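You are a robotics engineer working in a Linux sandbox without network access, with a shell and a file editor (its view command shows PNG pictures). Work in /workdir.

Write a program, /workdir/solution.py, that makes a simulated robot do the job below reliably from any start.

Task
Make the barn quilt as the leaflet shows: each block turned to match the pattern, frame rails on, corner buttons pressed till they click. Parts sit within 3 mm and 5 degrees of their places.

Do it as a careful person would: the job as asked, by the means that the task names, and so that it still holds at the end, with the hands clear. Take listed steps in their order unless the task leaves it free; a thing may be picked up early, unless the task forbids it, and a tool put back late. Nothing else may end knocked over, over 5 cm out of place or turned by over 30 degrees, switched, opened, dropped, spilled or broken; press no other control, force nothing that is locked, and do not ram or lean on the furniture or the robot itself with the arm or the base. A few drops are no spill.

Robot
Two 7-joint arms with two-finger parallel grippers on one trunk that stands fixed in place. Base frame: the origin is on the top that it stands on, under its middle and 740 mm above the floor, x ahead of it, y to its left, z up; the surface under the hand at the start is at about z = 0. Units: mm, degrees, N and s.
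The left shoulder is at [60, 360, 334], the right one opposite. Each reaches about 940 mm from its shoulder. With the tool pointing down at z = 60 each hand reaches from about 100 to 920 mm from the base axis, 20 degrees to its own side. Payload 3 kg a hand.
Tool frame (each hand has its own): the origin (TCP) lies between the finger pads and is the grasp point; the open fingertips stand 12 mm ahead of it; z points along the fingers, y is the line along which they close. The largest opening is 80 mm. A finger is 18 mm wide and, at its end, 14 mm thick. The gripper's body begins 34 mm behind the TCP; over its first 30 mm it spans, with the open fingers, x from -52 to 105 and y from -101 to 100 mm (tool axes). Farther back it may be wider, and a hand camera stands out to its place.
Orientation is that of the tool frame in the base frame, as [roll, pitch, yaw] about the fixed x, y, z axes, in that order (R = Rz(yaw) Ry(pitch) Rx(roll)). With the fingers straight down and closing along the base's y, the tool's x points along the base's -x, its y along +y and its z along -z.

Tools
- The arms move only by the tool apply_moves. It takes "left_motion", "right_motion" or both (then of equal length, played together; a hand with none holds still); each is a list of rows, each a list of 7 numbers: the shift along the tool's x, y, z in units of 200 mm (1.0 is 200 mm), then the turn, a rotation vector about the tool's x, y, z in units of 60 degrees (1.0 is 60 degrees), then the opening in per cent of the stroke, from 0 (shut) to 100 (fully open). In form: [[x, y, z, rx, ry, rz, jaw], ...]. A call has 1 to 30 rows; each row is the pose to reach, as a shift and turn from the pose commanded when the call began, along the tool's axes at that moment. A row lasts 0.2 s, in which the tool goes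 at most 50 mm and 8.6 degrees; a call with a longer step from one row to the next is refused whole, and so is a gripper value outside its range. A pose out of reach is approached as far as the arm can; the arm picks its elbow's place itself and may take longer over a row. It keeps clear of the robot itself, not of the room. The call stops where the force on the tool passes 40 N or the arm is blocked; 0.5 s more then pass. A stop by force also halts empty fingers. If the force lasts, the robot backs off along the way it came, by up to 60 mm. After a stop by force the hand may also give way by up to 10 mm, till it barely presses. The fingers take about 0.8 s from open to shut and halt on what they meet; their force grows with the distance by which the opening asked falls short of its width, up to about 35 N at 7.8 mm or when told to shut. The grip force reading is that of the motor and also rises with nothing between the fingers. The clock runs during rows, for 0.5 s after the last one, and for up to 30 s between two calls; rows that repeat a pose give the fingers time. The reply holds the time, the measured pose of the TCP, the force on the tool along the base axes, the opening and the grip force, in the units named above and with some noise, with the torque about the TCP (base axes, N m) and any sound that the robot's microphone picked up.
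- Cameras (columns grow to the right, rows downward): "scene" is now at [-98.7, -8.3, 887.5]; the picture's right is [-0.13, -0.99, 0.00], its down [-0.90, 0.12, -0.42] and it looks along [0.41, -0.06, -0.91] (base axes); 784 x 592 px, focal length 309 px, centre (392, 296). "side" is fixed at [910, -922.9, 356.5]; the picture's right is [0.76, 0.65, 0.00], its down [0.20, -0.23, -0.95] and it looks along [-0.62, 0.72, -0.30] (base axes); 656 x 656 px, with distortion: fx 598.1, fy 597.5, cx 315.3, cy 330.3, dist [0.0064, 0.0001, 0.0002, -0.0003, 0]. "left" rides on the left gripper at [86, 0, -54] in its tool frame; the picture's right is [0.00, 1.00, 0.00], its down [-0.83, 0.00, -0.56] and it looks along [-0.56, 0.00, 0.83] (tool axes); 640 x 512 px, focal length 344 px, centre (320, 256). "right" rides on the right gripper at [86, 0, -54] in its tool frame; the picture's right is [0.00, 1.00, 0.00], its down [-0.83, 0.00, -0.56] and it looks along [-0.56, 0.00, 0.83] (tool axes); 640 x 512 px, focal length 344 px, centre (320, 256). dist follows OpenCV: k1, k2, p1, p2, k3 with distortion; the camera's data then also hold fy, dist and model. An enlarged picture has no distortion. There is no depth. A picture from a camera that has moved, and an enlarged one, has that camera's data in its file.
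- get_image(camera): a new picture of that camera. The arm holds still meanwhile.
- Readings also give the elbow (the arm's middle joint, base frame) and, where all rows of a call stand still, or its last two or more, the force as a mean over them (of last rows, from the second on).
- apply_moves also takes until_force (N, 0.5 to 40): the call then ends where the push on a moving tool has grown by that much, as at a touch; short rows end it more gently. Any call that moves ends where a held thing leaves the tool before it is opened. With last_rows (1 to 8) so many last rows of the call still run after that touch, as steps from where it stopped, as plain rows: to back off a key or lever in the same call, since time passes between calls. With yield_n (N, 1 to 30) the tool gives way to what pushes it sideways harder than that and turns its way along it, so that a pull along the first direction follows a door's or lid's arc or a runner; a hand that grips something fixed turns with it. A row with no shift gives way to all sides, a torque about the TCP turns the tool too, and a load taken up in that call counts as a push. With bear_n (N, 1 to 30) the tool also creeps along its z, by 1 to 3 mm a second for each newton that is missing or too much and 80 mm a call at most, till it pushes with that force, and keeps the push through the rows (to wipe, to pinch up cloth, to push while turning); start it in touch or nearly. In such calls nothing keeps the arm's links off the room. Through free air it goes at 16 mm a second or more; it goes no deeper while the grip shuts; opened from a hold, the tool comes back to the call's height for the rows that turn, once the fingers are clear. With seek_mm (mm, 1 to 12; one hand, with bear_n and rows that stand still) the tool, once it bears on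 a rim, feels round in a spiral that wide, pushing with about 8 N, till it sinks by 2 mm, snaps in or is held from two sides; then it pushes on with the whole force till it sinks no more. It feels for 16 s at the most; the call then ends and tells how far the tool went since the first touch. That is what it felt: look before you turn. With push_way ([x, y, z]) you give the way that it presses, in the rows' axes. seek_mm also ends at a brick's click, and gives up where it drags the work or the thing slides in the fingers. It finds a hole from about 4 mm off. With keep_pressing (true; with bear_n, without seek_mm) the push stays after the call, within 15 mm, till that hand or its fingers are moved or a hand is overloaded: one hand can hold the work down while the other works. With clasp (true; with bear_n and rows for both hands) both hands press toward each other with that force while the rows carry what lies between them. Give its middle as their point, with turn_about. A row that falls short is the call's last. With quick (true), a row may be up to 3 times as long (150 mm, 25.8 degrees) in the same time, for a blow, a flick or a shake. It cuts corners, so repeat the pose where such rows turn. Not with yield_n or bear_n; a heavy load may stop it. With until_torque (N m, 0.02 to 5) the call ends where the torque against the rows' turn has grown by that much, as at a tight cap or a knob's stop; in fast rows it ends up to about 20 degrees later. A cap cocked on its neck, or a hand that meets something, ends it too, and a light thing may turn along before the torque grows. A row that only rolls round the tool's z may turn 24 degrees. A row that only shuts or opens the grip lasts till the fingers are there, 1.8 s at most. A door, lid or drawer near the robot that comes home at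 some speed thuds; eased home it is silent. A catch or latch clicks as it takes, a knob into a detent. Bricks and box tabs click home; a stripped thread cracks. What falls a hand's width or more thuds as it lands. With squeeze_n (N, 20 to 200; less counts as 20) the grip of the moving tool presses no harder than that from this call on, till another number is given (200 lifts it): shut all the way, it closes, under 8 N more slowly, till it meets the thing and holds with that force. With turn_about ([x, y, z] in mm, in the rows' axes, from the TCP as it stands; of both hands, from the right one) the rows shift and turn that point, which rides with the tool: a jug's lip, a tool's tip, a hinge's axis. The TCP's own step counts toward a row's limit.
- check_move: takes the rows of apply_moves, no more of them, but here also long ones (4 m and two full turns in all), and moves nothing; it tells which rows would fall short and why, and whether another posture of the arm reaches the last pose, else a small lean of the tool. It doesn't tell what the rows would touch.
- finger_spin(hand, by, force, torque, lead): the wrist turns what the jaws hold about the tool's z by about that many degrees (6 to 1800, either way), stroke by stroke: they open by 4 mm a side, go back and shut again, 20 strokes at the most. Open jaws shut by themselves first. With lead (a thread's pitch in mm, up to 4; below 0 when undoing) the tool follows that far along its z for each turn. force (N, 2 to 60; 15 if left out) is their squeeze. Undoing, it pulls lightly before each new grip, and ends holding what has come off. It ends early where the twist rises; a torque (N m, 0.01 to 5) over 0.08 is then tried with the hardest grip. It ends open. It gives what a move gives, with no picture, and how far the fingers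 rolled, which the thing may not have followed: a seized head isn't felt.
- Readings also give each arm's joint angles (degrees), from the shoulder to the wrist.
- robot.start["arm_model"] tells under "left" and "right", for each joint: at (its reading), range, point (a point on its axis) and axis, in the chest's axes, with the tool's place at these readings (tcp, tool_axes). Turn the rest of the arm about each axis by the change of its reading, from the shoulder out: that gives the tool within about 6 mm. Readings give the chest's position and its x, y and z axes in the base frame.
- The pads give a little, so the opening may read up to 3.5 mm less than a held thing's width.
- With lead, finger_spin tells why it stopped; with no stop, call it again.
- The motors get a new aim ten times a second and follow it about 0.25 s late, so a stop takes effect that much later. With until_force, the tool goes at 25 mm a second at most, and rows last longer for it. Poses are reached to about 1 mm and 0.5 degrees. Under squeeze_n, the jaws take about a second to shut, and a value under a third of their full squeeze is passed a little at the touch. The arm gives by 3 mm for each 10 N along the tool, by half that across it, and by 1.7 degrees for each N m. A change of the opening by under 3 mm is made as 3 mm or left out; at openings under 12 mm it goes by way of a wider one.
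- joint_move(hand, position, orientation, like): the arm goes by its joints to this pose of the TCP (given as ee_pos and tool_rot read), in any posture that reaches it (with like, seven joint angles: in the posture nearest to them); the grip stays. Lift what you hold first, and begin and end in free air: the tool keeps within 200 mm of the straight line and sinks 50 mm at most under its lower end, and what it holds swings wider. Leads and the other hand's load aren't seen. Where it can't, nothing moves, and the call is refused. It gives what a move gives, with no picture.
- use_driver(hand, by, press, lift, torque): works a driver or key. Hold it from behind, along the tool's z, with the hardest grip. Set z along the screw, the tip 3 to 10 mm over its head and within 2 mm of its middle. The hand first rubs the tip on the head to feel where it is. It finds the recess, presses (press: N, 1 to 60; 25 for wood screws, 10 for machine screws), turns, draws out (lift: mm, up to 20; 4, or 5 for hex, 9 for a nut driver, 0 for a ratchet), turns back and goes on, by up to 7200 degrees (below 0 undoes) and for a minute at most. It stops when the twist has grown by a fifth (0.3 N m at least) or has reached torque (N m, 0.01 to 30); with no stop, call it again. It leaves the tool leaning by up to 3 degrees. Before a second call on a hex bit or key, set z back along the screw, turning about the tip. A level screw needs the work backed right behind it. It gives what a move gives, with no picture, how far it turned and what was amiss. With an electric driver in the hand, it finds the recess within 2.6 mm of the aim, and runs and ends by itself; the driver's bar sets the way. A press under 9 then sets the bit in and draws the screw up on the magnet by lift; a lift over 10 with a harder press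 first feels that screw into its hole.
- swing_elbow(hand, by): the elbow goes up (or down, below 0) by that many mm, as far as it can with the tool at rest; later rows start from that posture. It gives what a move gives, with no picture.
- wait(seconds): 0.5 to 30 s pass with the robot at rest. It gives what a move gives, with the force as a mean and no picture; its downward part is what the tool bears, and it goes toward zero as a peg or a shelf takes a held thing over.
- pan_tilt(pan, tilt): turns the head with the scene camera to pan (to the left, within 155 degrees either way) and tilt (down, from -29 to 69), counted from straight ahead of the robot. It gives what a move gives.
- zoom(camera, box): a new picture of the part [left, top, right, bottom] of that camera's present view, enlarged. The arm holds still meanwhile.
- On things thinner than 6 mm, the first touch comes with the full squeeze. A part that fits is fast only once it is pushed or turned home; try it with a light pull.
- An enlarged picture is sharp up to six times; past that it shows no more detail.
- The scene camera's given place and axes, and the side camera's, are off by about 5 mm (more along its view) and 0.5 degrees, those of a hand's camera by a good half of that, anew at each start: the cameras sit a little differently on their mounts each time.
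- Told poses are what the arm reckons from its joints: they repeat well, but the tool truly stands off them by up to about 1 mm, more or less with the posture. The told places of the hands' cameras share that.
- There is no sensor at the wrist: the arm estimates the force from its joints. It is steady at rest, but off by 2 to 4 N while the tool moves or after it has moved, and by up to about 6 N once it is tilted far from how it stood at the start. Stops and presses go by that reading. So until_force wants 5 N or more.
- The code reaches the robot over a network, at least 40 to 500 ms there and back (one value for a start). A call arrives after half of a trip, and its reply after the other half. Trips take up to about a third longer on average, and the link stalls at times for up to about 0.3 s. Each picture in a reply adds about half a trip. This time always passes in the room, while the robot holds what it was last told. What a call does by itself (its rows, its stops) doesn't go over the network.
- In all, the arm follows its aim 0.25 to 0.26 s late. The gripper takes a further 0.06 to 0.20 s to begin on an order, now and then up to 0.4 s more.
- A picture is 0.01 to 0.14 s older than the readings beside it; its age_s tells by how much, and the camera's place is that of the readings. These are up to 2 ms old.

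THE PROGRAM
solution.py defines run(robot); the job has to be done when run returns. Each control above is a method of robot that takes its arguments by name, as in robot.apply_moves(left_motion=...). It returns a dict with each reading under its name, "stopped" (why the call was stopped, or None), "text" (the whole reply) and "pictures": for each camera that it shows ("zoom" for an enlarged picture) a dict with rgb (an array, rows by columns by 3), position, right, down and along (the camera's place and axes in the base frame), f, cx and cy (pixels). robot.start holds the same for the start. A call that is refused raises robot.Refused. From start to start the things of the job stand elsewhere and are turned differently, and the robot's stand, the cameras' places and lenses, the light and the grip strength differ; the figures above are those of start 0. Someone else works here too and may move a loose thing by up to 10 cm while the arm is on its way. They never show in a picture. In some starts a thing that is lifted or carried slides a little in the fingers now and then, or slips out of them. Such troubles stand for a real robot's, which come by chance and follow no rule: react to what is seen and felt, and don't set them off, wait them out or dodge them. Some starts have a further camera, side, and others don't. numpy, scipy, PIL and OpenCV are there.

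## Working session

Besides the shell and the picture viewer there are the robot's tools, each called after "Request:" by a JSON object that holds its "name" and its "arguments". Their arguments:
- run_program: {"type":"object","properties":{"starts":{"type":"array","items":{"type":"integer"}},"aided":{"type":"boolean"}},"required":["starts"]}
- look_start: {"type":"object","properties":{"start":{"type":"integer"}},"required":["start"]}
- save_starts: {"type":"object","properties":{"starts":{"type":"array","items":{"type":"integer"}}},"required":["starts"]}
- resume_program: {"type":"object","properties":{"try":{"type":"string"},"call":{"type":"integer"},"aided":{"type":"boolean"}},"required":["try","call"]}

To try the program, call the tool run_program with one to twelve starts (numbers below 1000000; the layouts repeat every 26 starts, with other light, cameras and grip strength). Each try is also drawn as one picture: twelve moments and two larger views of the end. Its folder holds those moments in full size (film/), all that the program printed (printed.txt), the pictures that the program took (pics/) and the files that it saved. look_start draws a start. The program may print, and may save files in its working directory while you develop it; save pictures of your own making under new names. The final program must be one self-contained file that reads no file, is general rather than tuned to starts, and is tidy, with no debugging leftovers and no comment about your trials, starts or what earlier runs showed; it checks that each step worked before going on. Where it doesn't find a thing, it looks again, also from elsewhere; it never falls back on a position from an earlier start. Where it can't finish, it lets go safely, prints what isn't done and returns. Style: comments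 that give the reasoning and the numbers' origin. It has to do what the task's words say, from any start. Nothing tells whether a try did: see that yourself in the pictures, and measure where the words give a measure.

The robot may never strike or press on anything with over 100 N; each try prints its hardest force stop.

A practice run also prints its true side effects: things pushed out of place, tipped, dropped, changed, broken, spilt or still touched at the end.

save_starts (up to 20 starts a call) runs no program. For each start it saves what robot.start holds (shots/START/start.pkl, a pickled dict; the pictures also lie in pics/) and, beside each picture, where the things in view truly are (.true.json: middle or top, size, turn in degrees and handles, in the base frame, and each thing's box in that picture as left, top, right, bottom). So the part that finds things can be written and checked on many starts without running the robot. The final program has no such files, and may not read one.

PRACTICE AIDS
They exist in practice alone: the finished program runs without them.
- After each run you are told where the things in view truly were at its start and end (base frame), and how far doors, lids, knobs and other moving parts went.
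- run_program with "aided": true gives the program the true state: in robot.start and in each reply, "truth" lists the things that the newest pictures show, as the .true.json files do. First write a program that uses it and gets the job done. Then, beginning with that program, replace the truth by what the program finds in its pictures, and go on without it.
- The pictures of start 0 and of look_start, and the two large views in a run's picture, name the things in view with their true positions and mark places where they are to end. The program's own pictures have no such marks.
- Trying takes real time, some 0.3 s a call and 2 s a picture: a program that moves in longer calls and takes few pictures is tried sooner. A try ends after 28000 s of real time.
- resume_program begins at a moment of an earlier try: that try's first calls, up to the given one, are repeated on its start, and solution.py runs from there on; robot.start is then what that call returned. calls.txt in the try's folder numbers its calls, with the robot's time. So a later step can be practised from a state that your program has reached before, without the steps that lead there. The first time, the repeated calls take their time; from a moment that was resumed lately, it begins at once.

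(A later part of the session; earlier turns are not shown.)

```bash
cd /workdir; . dev/f.sh; f 014_start32 470 535 | grep -v "held counts"; python dev/calls.py 014_start32 490-518 | grep -v get_im | cut -c1-130; python dev/show.py 014_start32 0.7 496 499 505 512 518 526
```

```text
[476] miss [ 0.5  0.7 15.1] grasp [-31.9   0.6  22.6] (0.74, array([ 329.9, -180.4,    0.4]), 13.53)
[479] miss [0.1 0.5 0.4] grasp [-31.7   0.2  22.5] (0.69, array([ 330. , -180.6,    0.5]), 13.74)
[481] down 25.90 25.88 [2.1, 1.2, 0.0]
[485] press 9 0.13 [-0.1, 1.1, 0.0] False
[489] share 1.0
[489] 675 s: a frame rail is in place
[509] 703 s: the right hand has set a frame rail aside
[518] 712 s: the thing is not where it was
[526] 720 s: the thing is not where it was
[534] 728 s: the thing is not where it was
490 joint r [   0   -4    0 -163    0  128   45] 677.8 [306.4, -359.1, 103.2] [180 -30 178] [   3   -4   -3 -163    0  128   45] w
493 joint r [   0  -13    0 -168    0  125   45] 681.1 [276.9, -360.1, 123.8] [180 -30 178] [  -1  -13    0 -168    0  125   45] w
496 apply r 1 684.8 [276.8, -361.1, 123.7] [180 -30 178] [  -1  -13    0 -168    0  125   45] w 43.5 F [0.5, 0.8, 0.4] stops so fa
497 apply r 2 685.8 [276.8, -360.8, 52.7] [-179  -30  178] [  -1    4    0 -167    0  141   45] w 43.5 F [0.3, 0.2, 1.6] stops so 
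500 check_move every row is in reach
501 apply r 8 689.5 [278.0, -361.3, 23.3] [-179  -29  178] [  -1   11    0 -165    0  147   45] w 43.5 F [1.8, 1.4, 1.5] stops so 
502 apply r 1 690.5 [277.8, -361.2, 23.4] [180 -30 178] [  -1   11    0 -165    0  147   45] w 23.5 F [2.1, 0.7, 1.2] stops so far
503 apply r 20 695.0 [342.3, -579.9, 72.8] [179 -30 178] [ -16   13  -14 -145  -15  131   26] w 23.5 F [-1.3, 0.3, 0.5] stops so f
506 apply r 2 697.3 [343.1, -579.3, 59.1] [179 -43 179] [ -14   22  -14 -136  -15  118   28] w 23.5 F [1.2, 1.9, 1.5] stops so far
507 apply r 15 701.2 [343.6, -579.7, 25.5] [180 -43 179] [ -14   28  -13 -134  -15  122   29] w 23.5 F [0.6, 0.6, 0.9] stops so fa
508 apply r 1 702.2 [343.5, -579.7, 25.4] [180 -43 179] [ -14   28  -13 -134  -15  122   29] w 34.5 F [0.6, 0.7, 1.0] stops so far
509 apply r 1 703.0 [344.0, -579.5, 55.9] [-179  -43  179] [ -14   23  -14 -136  -15  118   29] w 34.5 F [1.7, 0.1, 2.3] stops so 
510 apply r 3 704.1 [343.7, -578.8, 125.7] [-179  -43  179] [ -13   12  -14 -137  -17  109   28] w 34.5 F [0.3, 0.2, 1.3] stops so
511 apply r 1 705.1 [343.8, -578.9, 125.5] [-179  -43  179] [ -13   13  -14 -137  -17  109   28] w 30.4 F [1.1, 0.6, 2.1] stops so
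512 joint r [ -24   -8  -17 -163  -19  142   21] 707.1 [288.2, -578.2, 122.5] [179 -14 179] [ -20   -8  -21 -163  -20  142   22] w
515 apply r 1 709.9 [288.0, -578.1, 122.2] [179 -15 179] [ -20   -8  -21 -163  -20  141   22] w 44.5 F [0.8, 0.6, 2.0] stops so fa
516 apply r 2 710.9 [288.3, -579.0, 52.5] [-179  -15  178] [ -24    8  -17 -161  -20  157   23] w 44.5 F [0.7, 1.0, 1.6] stops so 
```

View /tmp/o.png

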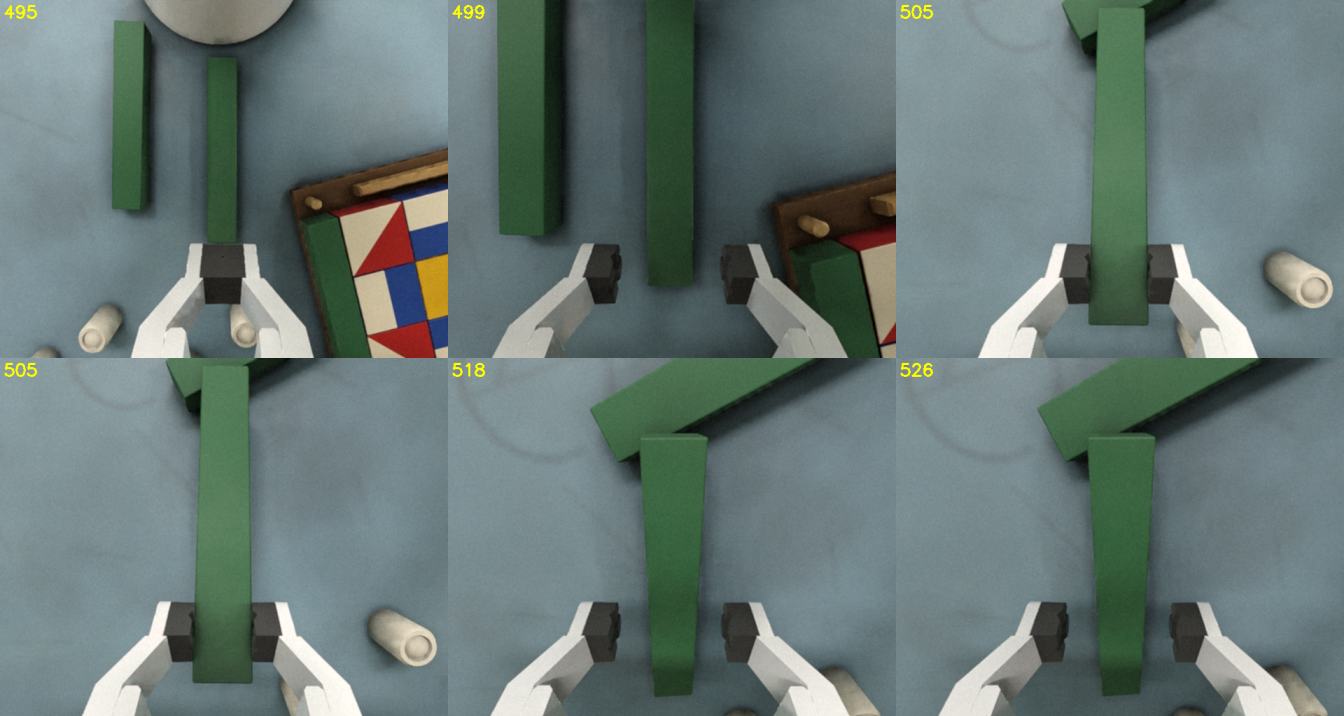

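```bash
cd /workdir; cat > /tmp/a11.py <<'E'
exec(open('/workdir/dev/real.py').read())
for f in sorted(glob.glob('/workdir/runs/01[24]*/calls.pkl')):
    L=pickle.load(open(f,'rb'));name=f.split('/')[-2];res=[];last=-99
    for i,(n,kw,r) in enumerate(L):
        if n=='get_image' and kw['camera']=='right' and 21<r['right_width']<25:
            for t in r.get('truth') or []:
                if 'rail' in t['name'] and t['foot_top_z'][1]>45 and i>last+12:
                    last=i;d=np.hypot(*(np.array(t['centre'][:2])-r['right_ee_pos'][:2]));res.append(f"{int(d)}:{t['foot_top_z'][1]-t['foot_top_z'][0]-20:.0f}")
    print(name,*res)
R=Run('014_start32')
for i in (499,505,514): print(i,[(t['centre'],t['yaw'],t['foot_top_z']) for t in R.truth(i) if 'rail' in t['name']])
for i in (501,502,503): print(R.L[i][2]['right_contact_force'],R.L[i][2]['right_moment'],R.L[i][2]['right_grip_force'])
E
python /tmp/a11.py
```

```text
Traceback (most recent call last):
  File "/tmp/a11.py", line 5, in <module>
    if n=='get_image' and kw['camera']=='right' and 21<r['right_width']<25:
                                                       ~^^^^^^^^^^^^^^^
KeyError: 'right_width'
```

```bash
cd /workdir; sed -i "s/21<r\['right_width'\]<25/21<L[i-1][2].get('right_width',0)<25/; s/-r\['right_ee_pos'\]/-L[i-1][2]['right_ee_pos']/; s/L\[i-1\]\[2\]\['right_ee_pos'\]\[:2\]/np.array(L[i-1][2]['right_ee_pos'][:2])/" /tmp/a11.py; python /tmp/a11.py
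```

```text
012_start26
012_start27
012_start28
012_start29 32:0 16:2 30:32 32:1 0:0 0:1 0:1 0:1 0:0 0:0 0:0 0:1 0:0 0:0 0:1 0:1 0:0 0:1 0:1 0:0 0:1 0:0 0:0 0:2 0:1 0:1 0:1 0:1 0:0 0:1 0:1 0:1 0:2 0:0 0:1 0:2 0:1 0:1 0:1 0:1 0:3 0:1 0:1 0:1 0:4 0:2 1:1 0:2 0:1 0:1 1:1 1:1 0:0 0:3 1:2
012_start31 2:1 1:1 15:0 16:1
012_start33 16:0 17:0 15:1 14:54 0:0 16:1
012_start34 1:1 1:1 1:2 1:1
012_start43 0:2 0:2 16:1 30:32
014_start26 0:1 0:1 1:1 0:1
014_start27 0:1 0:0 31:12 0:1
014_start28 17:0 0:1 16:0 0:1
014_start29 32:0 16:0 31:31 16:0 0:0
014_start32 16:0 31:0 50:40
014_start36 16:1 0:1 1:0 15:39 15:0
014_start39
014_start40 0:0 0:0 0:0 1:1
499 [([224.0, -360.0, 10.0], -1.0, [0.0, 20.0]), ([195.0, -435.0, 10.0], -4.0, [0.0, 20.0]), ([310.0, -95.0, 22.0], 14.0, [12.0, 32.0]), ([352.0, -265.0, 22.0], 14.0, [12.0, 32.0])]
505 [([292.0, -578.0, 45.0], -2.0, [15.0, 75.0]), ([183.0, -539.0, 10.0], -63.0, [0.0, 20.0]), ([310.0, -95.0, 22.0], 14.0, [12.0, 32.0]), ([352.0, -265.0, 22.0], 14.0, [12.0, 32.0])]
514 [([288.0, -579.0, 20.0], -1.0, [0.0, 41.0]), ([181.0, -539.0, 10.0], -65.0, [0.0, 20.0]), ([310.0, -95.0, 22.0], 14.0, [12.0, 32.0]), ([352.0, -265.0, 22.0], 14.0, [12.0, 32.0])]
[1.8, 1.4, 1.5] [-0.05, 0.16, 0.16] 0.1
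[2.1, 0.7, 1.2] [0.0, 0.29, 0.09] 36.2
[-1.3, 0.3, 0.5] [0.0, -0.22, 0.08] 35.4
```

```bash
cd /workdir && wc -l src/*.py && ls dev runs | head -80 && cat dev/build.sh dev/sub.py dev/par.sh
```

```text
   122 src/a_base.py
   204 src/b_kit.py
   153 src/c_arm.py
   415 src/d_vision.py
   132 src/e_room.py
   364 src/f_plan.py
   131 src/g_rig.py
   174 src/h_map.py
   636 src/i_job.py
  2331 total
dev:
_all.py
a.png
b.png
base0.py
batchA.txt
batchB.txt
build.sh
calls.py
cam0.pkl
col.py
col2.py
diag.py
dims.py
f.sh
fake.py
kin0.py
lay.py
leaf.py
load.py
m0.png
m1.png
m2.png
m3.png
mast.py
mkdrop.py
mont.py
par.sh
real.py
rooms.pkl
show.py
sim
sim.py
sph0.py
src_v1
src_v2
src_v3
state0.pkl
state3.pkl
stops.py
sub.py
t1.py
t2.py
t3.py
t4.py
t5.py
t6.py
t7.py
t8.py
t9.py
t_b.py
t_board.py
t_board2.py
t_c.py
t_cm.py
t_det.py
t_held.py
t_jm.py
t_loose.py
t_room.py
t_route.py
t_route2.py
t_s.py
t_shares.py
t_stray.py
t_survey.py
tab.py
troubles.py
vis0.py
world.py
x_drop.py
x_jm.py
x_seek.py
z_debug.py

runs:
003_start3
004_start3
005_start0
006_start3
cd /workdir; cat src/[a-z]_*.py > solution.py; [ "$1" = final ] || cat dev/z_debug.py >> solution.py; python -c "import ast;ast.parse(open('solution.py').read())"; wc -l solution.py
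def sub(f,a,b):
    f='/workdir/src/'+f;s=open(f).read();assert s.count(a)==1,(f,s.count(a),a);open(f,'w').write(s.replace(a,b))
cd /workdir; echo "$@" | tr ' ' '\n' | xargs -P2 -I{} python dev/sim.py {} 2>&1 | cut -c1-330
```

```bash
cd /workdir && cat src/a_base.py src/b_kit.py src/c_arm.py
```

```text
"""Assemble the barn quilt on its backing board, in the order of the leaflet.

The head camera gives a rough map of the table.  Each part is then measured with a hand camera,
taken by a grasp that a model of the arms finds reachable both where the part lies and at its
place, measured again in the fingers against the board, set down, pressed home and checked.
Lengths are in mm, angles in degrees, forces in N; poses are 4 x 4 matrices in the base frame.
"""
import copy
import itertools
import re

import cv2
import numpy as np
from scipy.spatial.transform import Rotation

RANDOM = np.random.default_rng(0)


class Setback(Exception):
    """A step did not work; the job looks again and goes on another way."""


# ---------------------------------------------------------------------------------- geometry

def pose(position=(0, 0, 0), rotation=None):
    T = np.eye(4)
    T[:3, 3] = position
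    if rotation is not None:
        T[:3, :3] = rotation
    return T


def shift(x=0.0, y=0.0, z=0.0):
    return pose((x, y, z))


def turn(axis, degrees):
    """A turn about axis 0, 1 or 2 (x, y, z); an array of angles gives a stack of poses."""
    angle = np.radians(degrees)
    i, j = (axis + 1) % 3, (axis + 2) % 3
    T = np.zeros(np.shape(angle) + (4, 4))
    T[..., axis, axis] = T[..., 3, 3] = 1
    T[..., i, i] = T[..., j, j] = np.cos(angle)
    T[..., j, i] = np.sin(angle)
    T[..., i, j] = -np.sin(angle)
    return T


def flat(x, y, yaw, z=0.0):
    """The pose of something that lies level."""
    return shift(x, y, z) @ turn(2, yaw)


def nudge(step):
    """The pose of a small step: three shifts, then a rotation vector in radians."""
    return pose(step[:3], Rotation.from_rotvec(step[3:]).as_matrix())


def step_of(T):
    return np.r_[T[:3, 3], Rotation.from_matrix(T[:3, :3]).as_rotvec()]


def inverse(T):
    return np.linalg.inv(T)


def apply(T, points):
    """Points (n x 3) carried by one pose or by a stack of them."""
    return points @ np.swapaxes(T[..., :3, :3], -1, -2) + T[..., None, :3, 3]


def yaw_of(T):
    return np.degrees(np.arctan2(T[..., 1, 0], T[..., 0, 0]))


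def lean_of(T):
    return np.degrees(np.arccos(np.clip(T[2, 2], -1, 1)))


def wrap(angle, period=360.0):
    return (angle + period / 2) % period - period / 2


def gap(A, B):
    """How far apart two poses are over the table."""
    return float(np.hypot(*(A[:2, 3] - B[:2, 3])))


def angle_between(A, B):
    return np.degrees(np.linalg.norm(step_of(inverse(A) @ B)[3:]))


def pose_distance(A, B):
    """One measure for shift and turn, in which 10 degrees count as 20 mm."""
    return np.linalg.norm((A - B)[..., :3, :] * [80, 80, 80, 1], axis=(-1, -2))


def levelled(T, z=0.0):
    return flat(*T[:2, 3], yaw_of(T), z)


def footprint(points):
    return cv2.convexHull(np.float32(points[:, :2]))


def overlap(points, others):
    """The area of the table that two convex solids both cover."""
    return cv2.intersectConvexConvex(footprint(points), footprint(others))[0]


def lattice(*axes):
    return np.array(list(itertools.product(*axes)), float)


def box_corners(half_x, half_y, *heights):
    return lattice((-half_x, half_x), (-half_y, half_y), heights)


def circle(radius, *heights, sides=20):
    angle = np.linspace(0, 2 * np.pi, sides, endpoint=False)
    return np.vstack([np.c_[radius * np.cos(angle), radius * np.sin(angle), np.full(sides, z)]
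                      for z in heights])


# ----------------------------------------------------------------------------------- the kit

# The colour classes of pixels.  PALE wood and the BACKGROUND occur only in sketches of a model.
TABLE, WHITE, WOOD, YELLOW, RED, BLUE, GREEN, UNSEEN, PALE, BACKGROUND = range(10)
NEW = UNSEEN + 1      # is added to the class of a pixel that no known thing accounts for

# Sizes are those of models fitted to close pictures of the kit.  Every thing has its origin in
# the middle of its underside.
BOARD_HALF, BOARD_TOP = 100.0, 12.0
STUD_HALF, STUD_TOP = 13.0, 24.0      # the ribs are as high; both end in a 2 mm chamfer
PITCH, FRAME = 50.0, 87.5             # from stud to stud; from the middle to the ribs and pins
QUILT_TOP = 32.0                      # seated blocks and rails, and the bare pins
QUARTERS = turn(2, np.arange(4) * 90.0)


class Kind:
    """A kind of part: its shape, its colours and the turns that leave it looking the same."""

    def __init__(self, name, colour, half, height, period, white_patch=None):
        self.name, self.colour, self.half, self.height = name, colour, np.array(half), height
        self.period, self.round = period, colour == WHITE
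        # Rounded edges are taken as chamfers: 0.5 mm on blocks and rails, about 1 mm on buttons.
        if self.round:
            self.corners = np.r_[circle(half[0], 1.2, height - 2), circle(half[0] - 1.2, 0), circle(half[0] - 0.8, height)]
        else:
            self.corners = np.r_[box_corners(*half, 0.5, height - 0.5), box_corners(*(self.half - 0.5), 0, height)]
        self.patch, self.pieces = None, [(self.corners, colour)]      # convex pieces in the order of painting
        if white_patch:
            self.patch = np.c_[np.array(white_patch) * self.half, np.full(len(white_patch), height)]
            self.pieces.append((self.patch, WHITE))
        self.top, self.top_colours = self._top_face()
        self.skin, self.normals = self._skin()
        self.foot = self._rim(0.0, -2.0)
        self.turns = turn(2, np.arange(0.0, 360, period))

    def nearest_turn(self, T, other):
        """Of the poses in which the part looks as it does at T, the one most like another pose."""
        spin = yaw_of(inverse(T) @ other)
        return T @ turn(2, spin if self.round else spin - wrap(spin, self.period))

    def _top_face(self):
        counts = (15, 3) if self.half[0] > 2 * self.half[1] else (6, 6)
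        axes = [np.linspace(2.5 - h, h - 2.5, n) for h, n in zip(self.half, counts)]
        points = lattice(*axes, [self.height])
        if self.round:
            points = points[np.hypot(points[:, 0], points[:, 1]) < self.half[0] - 1.5]
        points = points[np.abs(self._depth_in_patch(points)) > 2]
        return points, self.colours_at(points)

    def _depth_in_patch(self, points):
        if self.patch is None:
            return np.full(len(points), -np.inf)
        return np.array([cv2.pointPolygonTest(footprint(self.patch), tuple(p[:2]), True) for p in points])

    def colours_at(self, points):
        return np.where((self._depth_in_patch(points) > 0) & (points[:, 2] == self.height), WHITE, self.colour)

    def _skin(self):
        """Points about 10 mm apart on all faces, out to the edges, and outward normals as long as
        a quarter of their share of area."""
        half, points, normals = np.r_[self.half, self.height / 2], [], []
        spread = [np.linspace(0.6 / h - 1, 1 - 0.6 / h, 2 * max(int(h // 10) + 1, 2)) for h in half]
        for axis, side in itertools.product(range(3), (-1, 1)):
            face = lattice(*spread[:axis], [side], *spread[axis + 1:])
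            outward = np.tile(side * np.eye(3)[axis], (len(face), 1))
            if self.round:      # the square is drawn in to a circle
                face[:, :2] *= (np.abs(face[:, :2]).max(1) / np.hypot(face[:, 0], face[:, 1]))[:, None]
                outward = outward if axis == 2 else face * [1, 1, 0]
            points.append((face + [0, 0, 1]) * half)
            normals.append(outward * half.prod() / half[axis] / len(face))
        return np.vstack(points), np.vstack(normals)

    def _rim(self, z, grow):
        if self.round:
            return circle(self.half[0] + grow, z, sides=12)
        points = lattice(np.linspace(-1, 1, 7), np.linspace(-1, 1, 5), [0])
        points = points[np.abs(points).max(1) == 1]
        return points * [*(self.half + grow), 0] + [0, 0, z]


CENTRE = Kind("yellow block", YELLOW, (24.5, 24.5), 20.0, 90)
STRIPED = Kind("blue striped block", BLUE, (24.5, 24.5), 20.0, 360, [(0, -1), (1, -1), (1, 1), (0, 1)])
TRIANGLE = Kind("red triangle block", RED, (24.5, 24.5), 20.0, 360, [(1, -1), (1, 1), (-1, 1)])
RAIL = Kind("frame rail", GREEN, (74.5, 12.0), 20.0, 180)
BUTTON = Kind("corner button", WHITE, (12.1, 12.1), 31.0, 30)
STEPS = (CENTRE, STRIPED, TRIANGLE, RAIL, BUTTON)     # the leaflet's steps 2 to 6

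# The places on the board.  The leaflet's view from above has the blue halves and the red
# corners toward the yellow block, so every white patch (+x, +y of its part) points outward.
PLACES = {CENTRE: [shift(0, 0, BOARD_TOP)],
          STRIPED: list(QUARTERS @ shift(PITCH, 0, BOARD_TOP)),
          TRIANGLE: list(QUARTERS @ shift(PITCH, PITCH, BOARD_TOP)),
          RAIL: list(QUARTERS @ shift(0, FRAME, BOARD_TOP)),
          BUTTON: list(QUARTERS @ shift(FRAME, FRAME, BOARD_TOP))}


def chamfered(half_x, half_y):
    return np.r_[box_corners(half_x, half_y, STUD_TOP - 2), box_corners(half_x - 2, half_y - 2, STUD_TOP)]


# What stands on the bare board at each kind of place: its pale head, in the frame of the part.
PEGS = {CENTRE: chamfered(STUD_HALF, STUD_HALF), STRIPED: chamfered(STUD_HALF, STUD_HALF),
        TRIANGLE: chamfered(STUD_HALF, STUD_HALF), RAIL: chamfered(50, 4),
        BUTTON: np.r_[circle(3.5, QUILT_TOP - 1, sides=10), circle(2.6, QUILT_TOP, sides=10)]}
PEGS = {kind: corners - [0, 0, BOARD_TOP] for kind, corners in PEGS.items()}
SLAB = box_corners(BOARD_HALF, BOARD_HALF, 0, BOARD_TOP)
BOARD_FACE = lattice(*[np.linspace(-94, 94, 9)] * 2, [BOARD_TOP])


class Part:
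    """A loose part; blur is the size in mm of a pixel of the picture that it was measured in."""

    def __init__(self, kind, T, blur=0.0):
        self.kind, self.T, self.blur = kind, T, blur

    def corners(self):
        return apply(self.T, self.kind.corners)

    def meets(self, other):
        return gap(self.T, other.T) < 150 and overlap(self.corners(), other.corners()) > 120

    def astray(self):
        """Whether it lies any other way than flat on the table with its top up."""
        return apply(self.T, self.kind.foot)[:, 2].max() > 5

    def toppled(self):
        return lean_of(self.T) > 45

    def upper_side(self):
        """The direction in its own frame, as a yaw, of the side that a toppled part turns up."""
        side = np.degrees(np.arctan2(self.T[2, 1], self.T[2, 0]))
        return side if self.kind.round else side - wrap(side, 90)

    def stance(self):
        """A frame on the face that is underneath, with z up and y across the part where the
        fingers can span it, and the part's half sizes in that frame."""
        tip = turn(1, 90 * round(lean_of(self.T) / 90))
        side = turn(2, self.upper_side() if 45 < lean_of(self.T) < 135 else 0)
        half = np.r_[self.kind.half, self.kind.height / 2] @ np.abs(tip if self.kind.round else side @ tip)[:3, :3]
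        if half[1] > STROKE / 2:
            tip, half = tip @ turn(2, 90), half[[1, 0, 2]]
        return shift(z=self.kind.height / 2) @ side @ tip @ shift(z=-half[2]), half

    def rests(self):
        """Attitudes, standing on z = 0, in which to set it down, each with a cost.  The hand can
        turn it by a quarter at the most; let go 12 degrees past its balance, it falls the rest."""
        if not self.toppled():
            return [(np.eye(4), 0)]
        upside_down = lean_of(self.T) > 135
        to_edge = self.kind.half[1] if upside_down else self.kind.height / 2
        spare = 90 - 12 - np.degrees(np.arctan2(to_edge, self.stance()[1][2]))
        attitudes = [(turn(1, -short - 90 * upside_down) @ turn(2, -side), short / 6) for short in (0, spare / 2, spare)
                     for side in ((90, -90) if upside_down else (self.upper_side(),))]
        return [(shift(z=-apply(T, self.kind.corners)[:, 2].min()) @ T, cost) for T, cost in attitudes]


class Place:
    def __init__(self, kind, on_board):
        self.kind, self.on_board, self.filled = kind, on_board, False
        self.pressed_again = False


class Board:
    def __init__(self, T):
        self.T = T
        self.places = [Place(kind, T) for kind in STEPS for T in PLACES[kind]]

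    def open_places(self, kind=None):
        return [p for p in self.places if not p.filled and kind in (None, p.kind)]

    def place_under(self, part):
        """The open place that a part has dropped into, fully or in part; or None.  Its corners
        may be 5 mm off over the table, since its neighbours hide much of its outline."""
        for place in self.open_places(part.kind):
            seat = part.kind.nearest_turn(self.T @ place.on_board, part.T)
            if np.abs(apply(seat, part.kind.corners) - part.corners())[:, :2].max() < 5 and part.T[2, 3] < STUD_TOP:
                return place
        return None

    def seated(self):
        return [Part(place.kind, self.T @ place.on_board) for place in self.places if place.filled]

    def solids(self):
        """The convex pieces of the board as it is now, in its own frame."""
        return [SLAB] + [apply(p.on_board, p.kind.corners if p.filled else PEGS[p.kind]) for p in self.places]

    def pieces(self, view):
        """Convex pieces with their colours, in the order in which to paint them for a view.
        The upright sides of the pegs are too dark against the board to give an edge."""
        eye, sides, tops = apply(inverse(self.T), view.T[None, :3, 3])[0], [], []
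        for place in sorted(self.places, key=lambda place: -gap(place.on_board, shift(*eye))):
            kind, T = place.kind, place.on_board
            if not place.filled:
                peg = [(apply(T, np.r_[PEGS[kind], PEGS[kind] * [1, 1, 0]]), UNSEEN), (apply(T, PEGS[kind]), PALE)]
                sides += peg
                tops += peg[1:] * kind.round
            else:
                sides.append((apply(T, kind.corners), kind.colour))
                top = kind.corners[kind.corners[:, 2] + BOARD_TOP > QUILT_TOP - 1] if not kind.round else np.r_[
                    kind.corners[kind.corners[:, 2] > 20], circle(kind.half[0], QUILT_TOP - BOARD_TOP)]
                tops += [(apply(T, top), kind.colour)] + [(apply(T, points), colour) for points, colour in kind.pieces[1:]]
        return [(SLAB, WOOD)] + sides + sorted(tops, key=lambda piece: piece[0][:, 2].max() > QUILT_TOP + 1)


# ---------------------------------------------------------------------------------- the arms

# Both arms are Franka arms: its published link table (a, d, alpha) and joint ranges.
SHOULDERS = {"left": np.array([60.0, 360.0]), "right": np.array([60.0, -360.0])}
OTHER = {"left": "right", "right": "left"}
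LINKS = np.array([turn(0, alpha) @ shift(a, 0, d) for a, d, alpha in (
    (0, 333, 0), (0, 0, -90), (0, 316, 90), (82.5, 0, 90), (-82.5, 384, -90), (0, 0, 90), (88, 0, 90))])
FLANGE_TO_TCP = {"left": shift(z=207) @ turn(2, 225), "right": shift(z=207) @ turn(2, 135)}
LOWEST = np.array([-164.0, -99, -164, -174, -164, 1, -164]) + 2.5      # 2.5 degrees to spare
HIGHEST = np.array([164.0, 99, 164, -6, 164, 213, 164]) - 2.5
# How the robot counts the same joints: mirrored on the left, with other zeros at the wrist.
SIGNS = {"left": np.array([-1, 1, -1, -1, -1, -1, -1]), "right": np.array([1, 1, 1, -1, 1, -1, 1])}
ZEROS = {"left": np.array([0, 0, 0, 0, 0, 180, -45]), "right": np.array([0, 0, 0, 0, 0, 180, 45])}
FINGERS_DOWN = turn(1, 180)

# Spheres (x, y, z, radius) that fill the right arm's links as the cameras show them; 8 is the
# tool frame.  The left arm is its mirror image.
BALLS = {
    0: [(0, 0, 25, 73), (0, 0, 85, 63), (0, 0, 130, 57), (-80, 35, 30, 66), (-80, -35, 30, 66), (-55, 0, 70, 62)],
    1: [(0, 0, -170, 56), (0, -10, -125, 56), (0, -35, -80, 56), (0, -62, -40, 56), (0, -75, 0, 57), (0, -30, 0, 57)],
    2: [(0, 0, 30, 57), (0, 0, 75, 57), (0, -40, 62, 56), (0, -80, 35, 56), (0, -125, 10, 56), (0, -170, 0, 56)],
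    3: [(0, 0, -100, 56), (20, 15, -65, 56), (50, 35, -35, 56), (82.5, 56, 0, 57), (82.5, 25, 0, 57)],
    4: [(0, 0, 25, 57), (0, 0, 56, 57), (-32, 35, 35, 56), (-62, 65, 15, 56), (-82.5, 100, 0, 56)],
    5: [(0, 0, -230, 56), (0, 15, -190, 52), (0, 45, -150, 42), (0, 72, -110, 34), (0, 85, -70, 34),
        (0, 85, -35, 38), (0, 80, 0, 48), (0, 40, 0, 46)],
    6: [(0, 0, 10, 48), (45, 5, 10, 46), (88, 35, 0, 48), (88, -10, 0, 46)],
    7: [(0, 0, 78, 46)],
    8: [(92, 0, -62, 22), (70, 0, -85, 10), (50, 0, -100, 10), (-40, 0, -62, 20), (55, 0, -122, 24)]
    + [(0, y, z, 31) for y in (-72, -36, 0, 36, 72) for z in (-62, -92)]}
BALL_LINK = np.concatenate([[link] * len(balls) for link, balls in BALLS.items()])
BALL_CENTRE, BALL_RADIUS = np.hsplit(np.vstack(list(BALLS.values())), [3])
BALL_RADIUS = BALL_RADIUS[:, 0]
MIRROR = np.where(np.isin(BALL_LINK, (2, 4, 6))[:, None], [1, 1, -1], [1, -1, 1])      # in the plane of the arm
CAMERA_BALL = int(np.argmax(BALL_LINK == 8))
# The edges of the gripper's body, of the box on its back and of the camera that face the table.
# Box and camera come down to the parts in a tilt, so their points leave no room for a corner.
HAND_UNDERSIDE = np.r_[lattice((-20, 20), np.linspace(-100, 100, 11), [-34]),
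                       lattice((-31, 31), np.linspace(-100, 100, 11), [-55]),
                       lattice([-53], np.linspace(-18, 18, 7), (-44, -49, -55, -62, -70, -80)),
                       lattice([106], np.linspace(-16, 16, 5), (-42, -48, -55, -62)),
                       lattice((80, 92, 100), np.linspace(-16, 16, 5), [-42])]
STROKE, FINGERTIP, FINGER_HALF, FINGER_THICK = 80.0, 12.0, 9.0, 14.0
CAMERA = shift(86, 0, -54) @ turn(1, -34.2) @ turn(2, 90)


def finger_points(opening):
    """Points on both fingers; behind its pad a finger flares out by 16 mm."""
    pad = lattice((-FINGER_HALF, 0, FINGER_HALF), (0, FINGER_THICK / 2, FINGER_THICK), (FINGERTIP, 4, -6))
    one = np.r_[pad, lattice((-11, 11), (14, 30), [-30])] + [0, opening / 2, 0]
    return np.r_[one, one * [1, -1, 1]]


def hand_points(opening):
    """The fingers and, with 3 mm to spare, the underside of the gripper."""
    return np.r_[finger_points(opening), HAND_UNDERSIDE + [0, 0, 3]]


def tool_pose(position, yaw, tilt=0.0):
    """Fingers down with the camera opposite to yaw; a tilt above 0 lifts the camera."""
    return shift(*position) @ turn(2, yaw) @ FINGERS_DOWN @ turn(1, tilt)


def heading(T):
    """The yaw of a tool pose, from its closing line, which stays level in any tilt."""
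    return np.degrees(np.arctan2(-T[..., 0, 1], T[..., 1, 1]))


def link_frames(hand, q):
    """The frames of the base, the seven links and the tool for postures q (... x 7)."""
    joints = LINKS @ turn(2, q)
    frames = np.empty(np.shape(q)[:-1] + (9, 4, 4))
    frames[..., 0, :, :] = shift(*SHOULDERS[hand], 1)
    for i in range(7):
        frames[..., i + 1, :, :] = frames[..., i, :, :] @ joints[..., i, :, :]
    frames[..., 8, :, :] = frames[..., 7, :, :] @ FLANGE_TO_TCP[hand]
    return frames


def tool_at(hand, q):
    return link_frames(hand, q)[..., 8, :, :]


def ball_centres(hand, frames):
    centres = BALL_CENTRE * MIRROR if hand == "left" else BALL_CENTRE
    return np.concatenate([apply(frames[..., link, :, :], centres[BALL_LINK == link]) for link in BALLS], -2)


def apart(hand, q, other):
    """How far any bit of the arm is from where it is in another posture.  The joint angles
    don't tell: with the upper arm upright, the first and third joints stand in for each other."""
    first, second = ball_centres(hand, link_frames(hand, np.array([q, other])))[:, BALL_LINK >= 3]
    return np.linalg.norm(first - second, axis=1).max()


def reach(hand, q, goals, rounds, lowest=LOWEST, highest=HIGHEST):
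    """Postures near q (n x 7) for the goal poses, by least joint motion as the robot's own
    control does it, and whether they get there.  A radian counts as 200 mm."""
    q = np.array(q, float)
    busy = np.arange(len(q))
    for remaining in range(rounds, -1, -1):
        frames = link_frames(hand, q[busy])
        tool, goal = frames[:, 8], goals[busy]
        twist = np.cross(tool[:, :3, :3], goal[:, :3, :3], axis=1).sum(2) / 2
        error = np.c_[goal[:, :3, 3] - tool[:, :3, 3], 200 * twist]
        size = np.linalg.norm(error, axis=1)
        off = (size > 0.7) | ((tool[:, :3, :3] * goal[:, :3, :3]).sum((1, 2)) < 0)
        busy, frames, error, size = busy[off], frames[off], error[off], size[off]
        if not len(busy) or not remaining:
            break
        error *= np.minimum(1, 120 / np.maximum(size, 1))[:, None]
        axes = frames[:, 1:8, :3, 2]
        J = np.concatenate([np.cross(axes, frames[:, 8:, :3, 3] - frames[:, 1:8, :3, 3]), 200 * axes], 2)
        for _ in range(2):      # the second pass leaves out the joints that are at a stop
            pull = np.linalg.solve(np.swapaxes(J, 1, 2) @ J + 100 * np.eye(6), error[..., None])
            step = np.degrees((J @ pull)[..., 0])
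            stuck = ((q[busy] <= lowest) & (step < 0)) | ((q[busy] >= highest) & (step > 0))
            if not stuck.any():
                break
            J[stuck] = 0
        q[busy] = np.clip(q[busy] + step, lowest, highest)
    arrived = np.ones(len(q), bool)
    arrived[busy] = False
    return q, arrived


def first_guess(hand, goals, swing):
    """An elbow-up posture toward each goal, with the elbow swung aside by about so much."""
    wrist = goals[:, :2, 3] - 207 * goals[:, :2, 2] - SHOULDERS[hand]
    azimuth = np.degrees(np.arctan2(wrist[:, 1], wrist[:, 0]))
    stretch = np.clip((np.hypot(*wrist.T) - 300) / 500, 0, 1)
    q = np.zeros((len(goals), 7))
    q[:, 0], q[:, 1], q[:, 2] = azimuth - swing, 15 + 45 * stretch, 0.8 * swing
    q[:, 3], q[:, 4], q[:, 5] = -160 + 100 * stretch, -swing, 165 - 50 * stretch
    q = np.clip(q, LOWEST, HIGHEST)
    flange = link_frames(hand, q)[:, 8]
    along_x = (goals[:, :3, 0] * flange[:, :3, 0]).sum(1) + (goals[:, :3, 1] * flange[:, :3, 1]).sum(1)
    along_y = (goals[:, :3, 0] * flange[:, :3, 1]).sum(1) - (goals[:, :3, 1] * flange[:, :3, 0]).sum(1)
    q[:, 6] = np.degrees(np.arctan2(along_y, along_x))
    return np.clip(q, LOWEST, HIGHEST)


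def between(A, B, stride=40.0, angle=8.0):
    """Poses on the straight way from A to B, B included."""
    step = step_of(inverse(A) @ B)
    count = max(1, np.linalg.norm(step[:3]) / stride, np.degrees(np.linalg.norm(step[3:])) / angle)
    count = int(np.ceil(count))
    return [A @ nudge(step * k / count) for k in range(1, count + 1)]


def along(start, waypoints, stride=40.0):
    return [T for A, B in zip([start] + list(waypoints), waypoints) for T in between(A, B, stride)]
```

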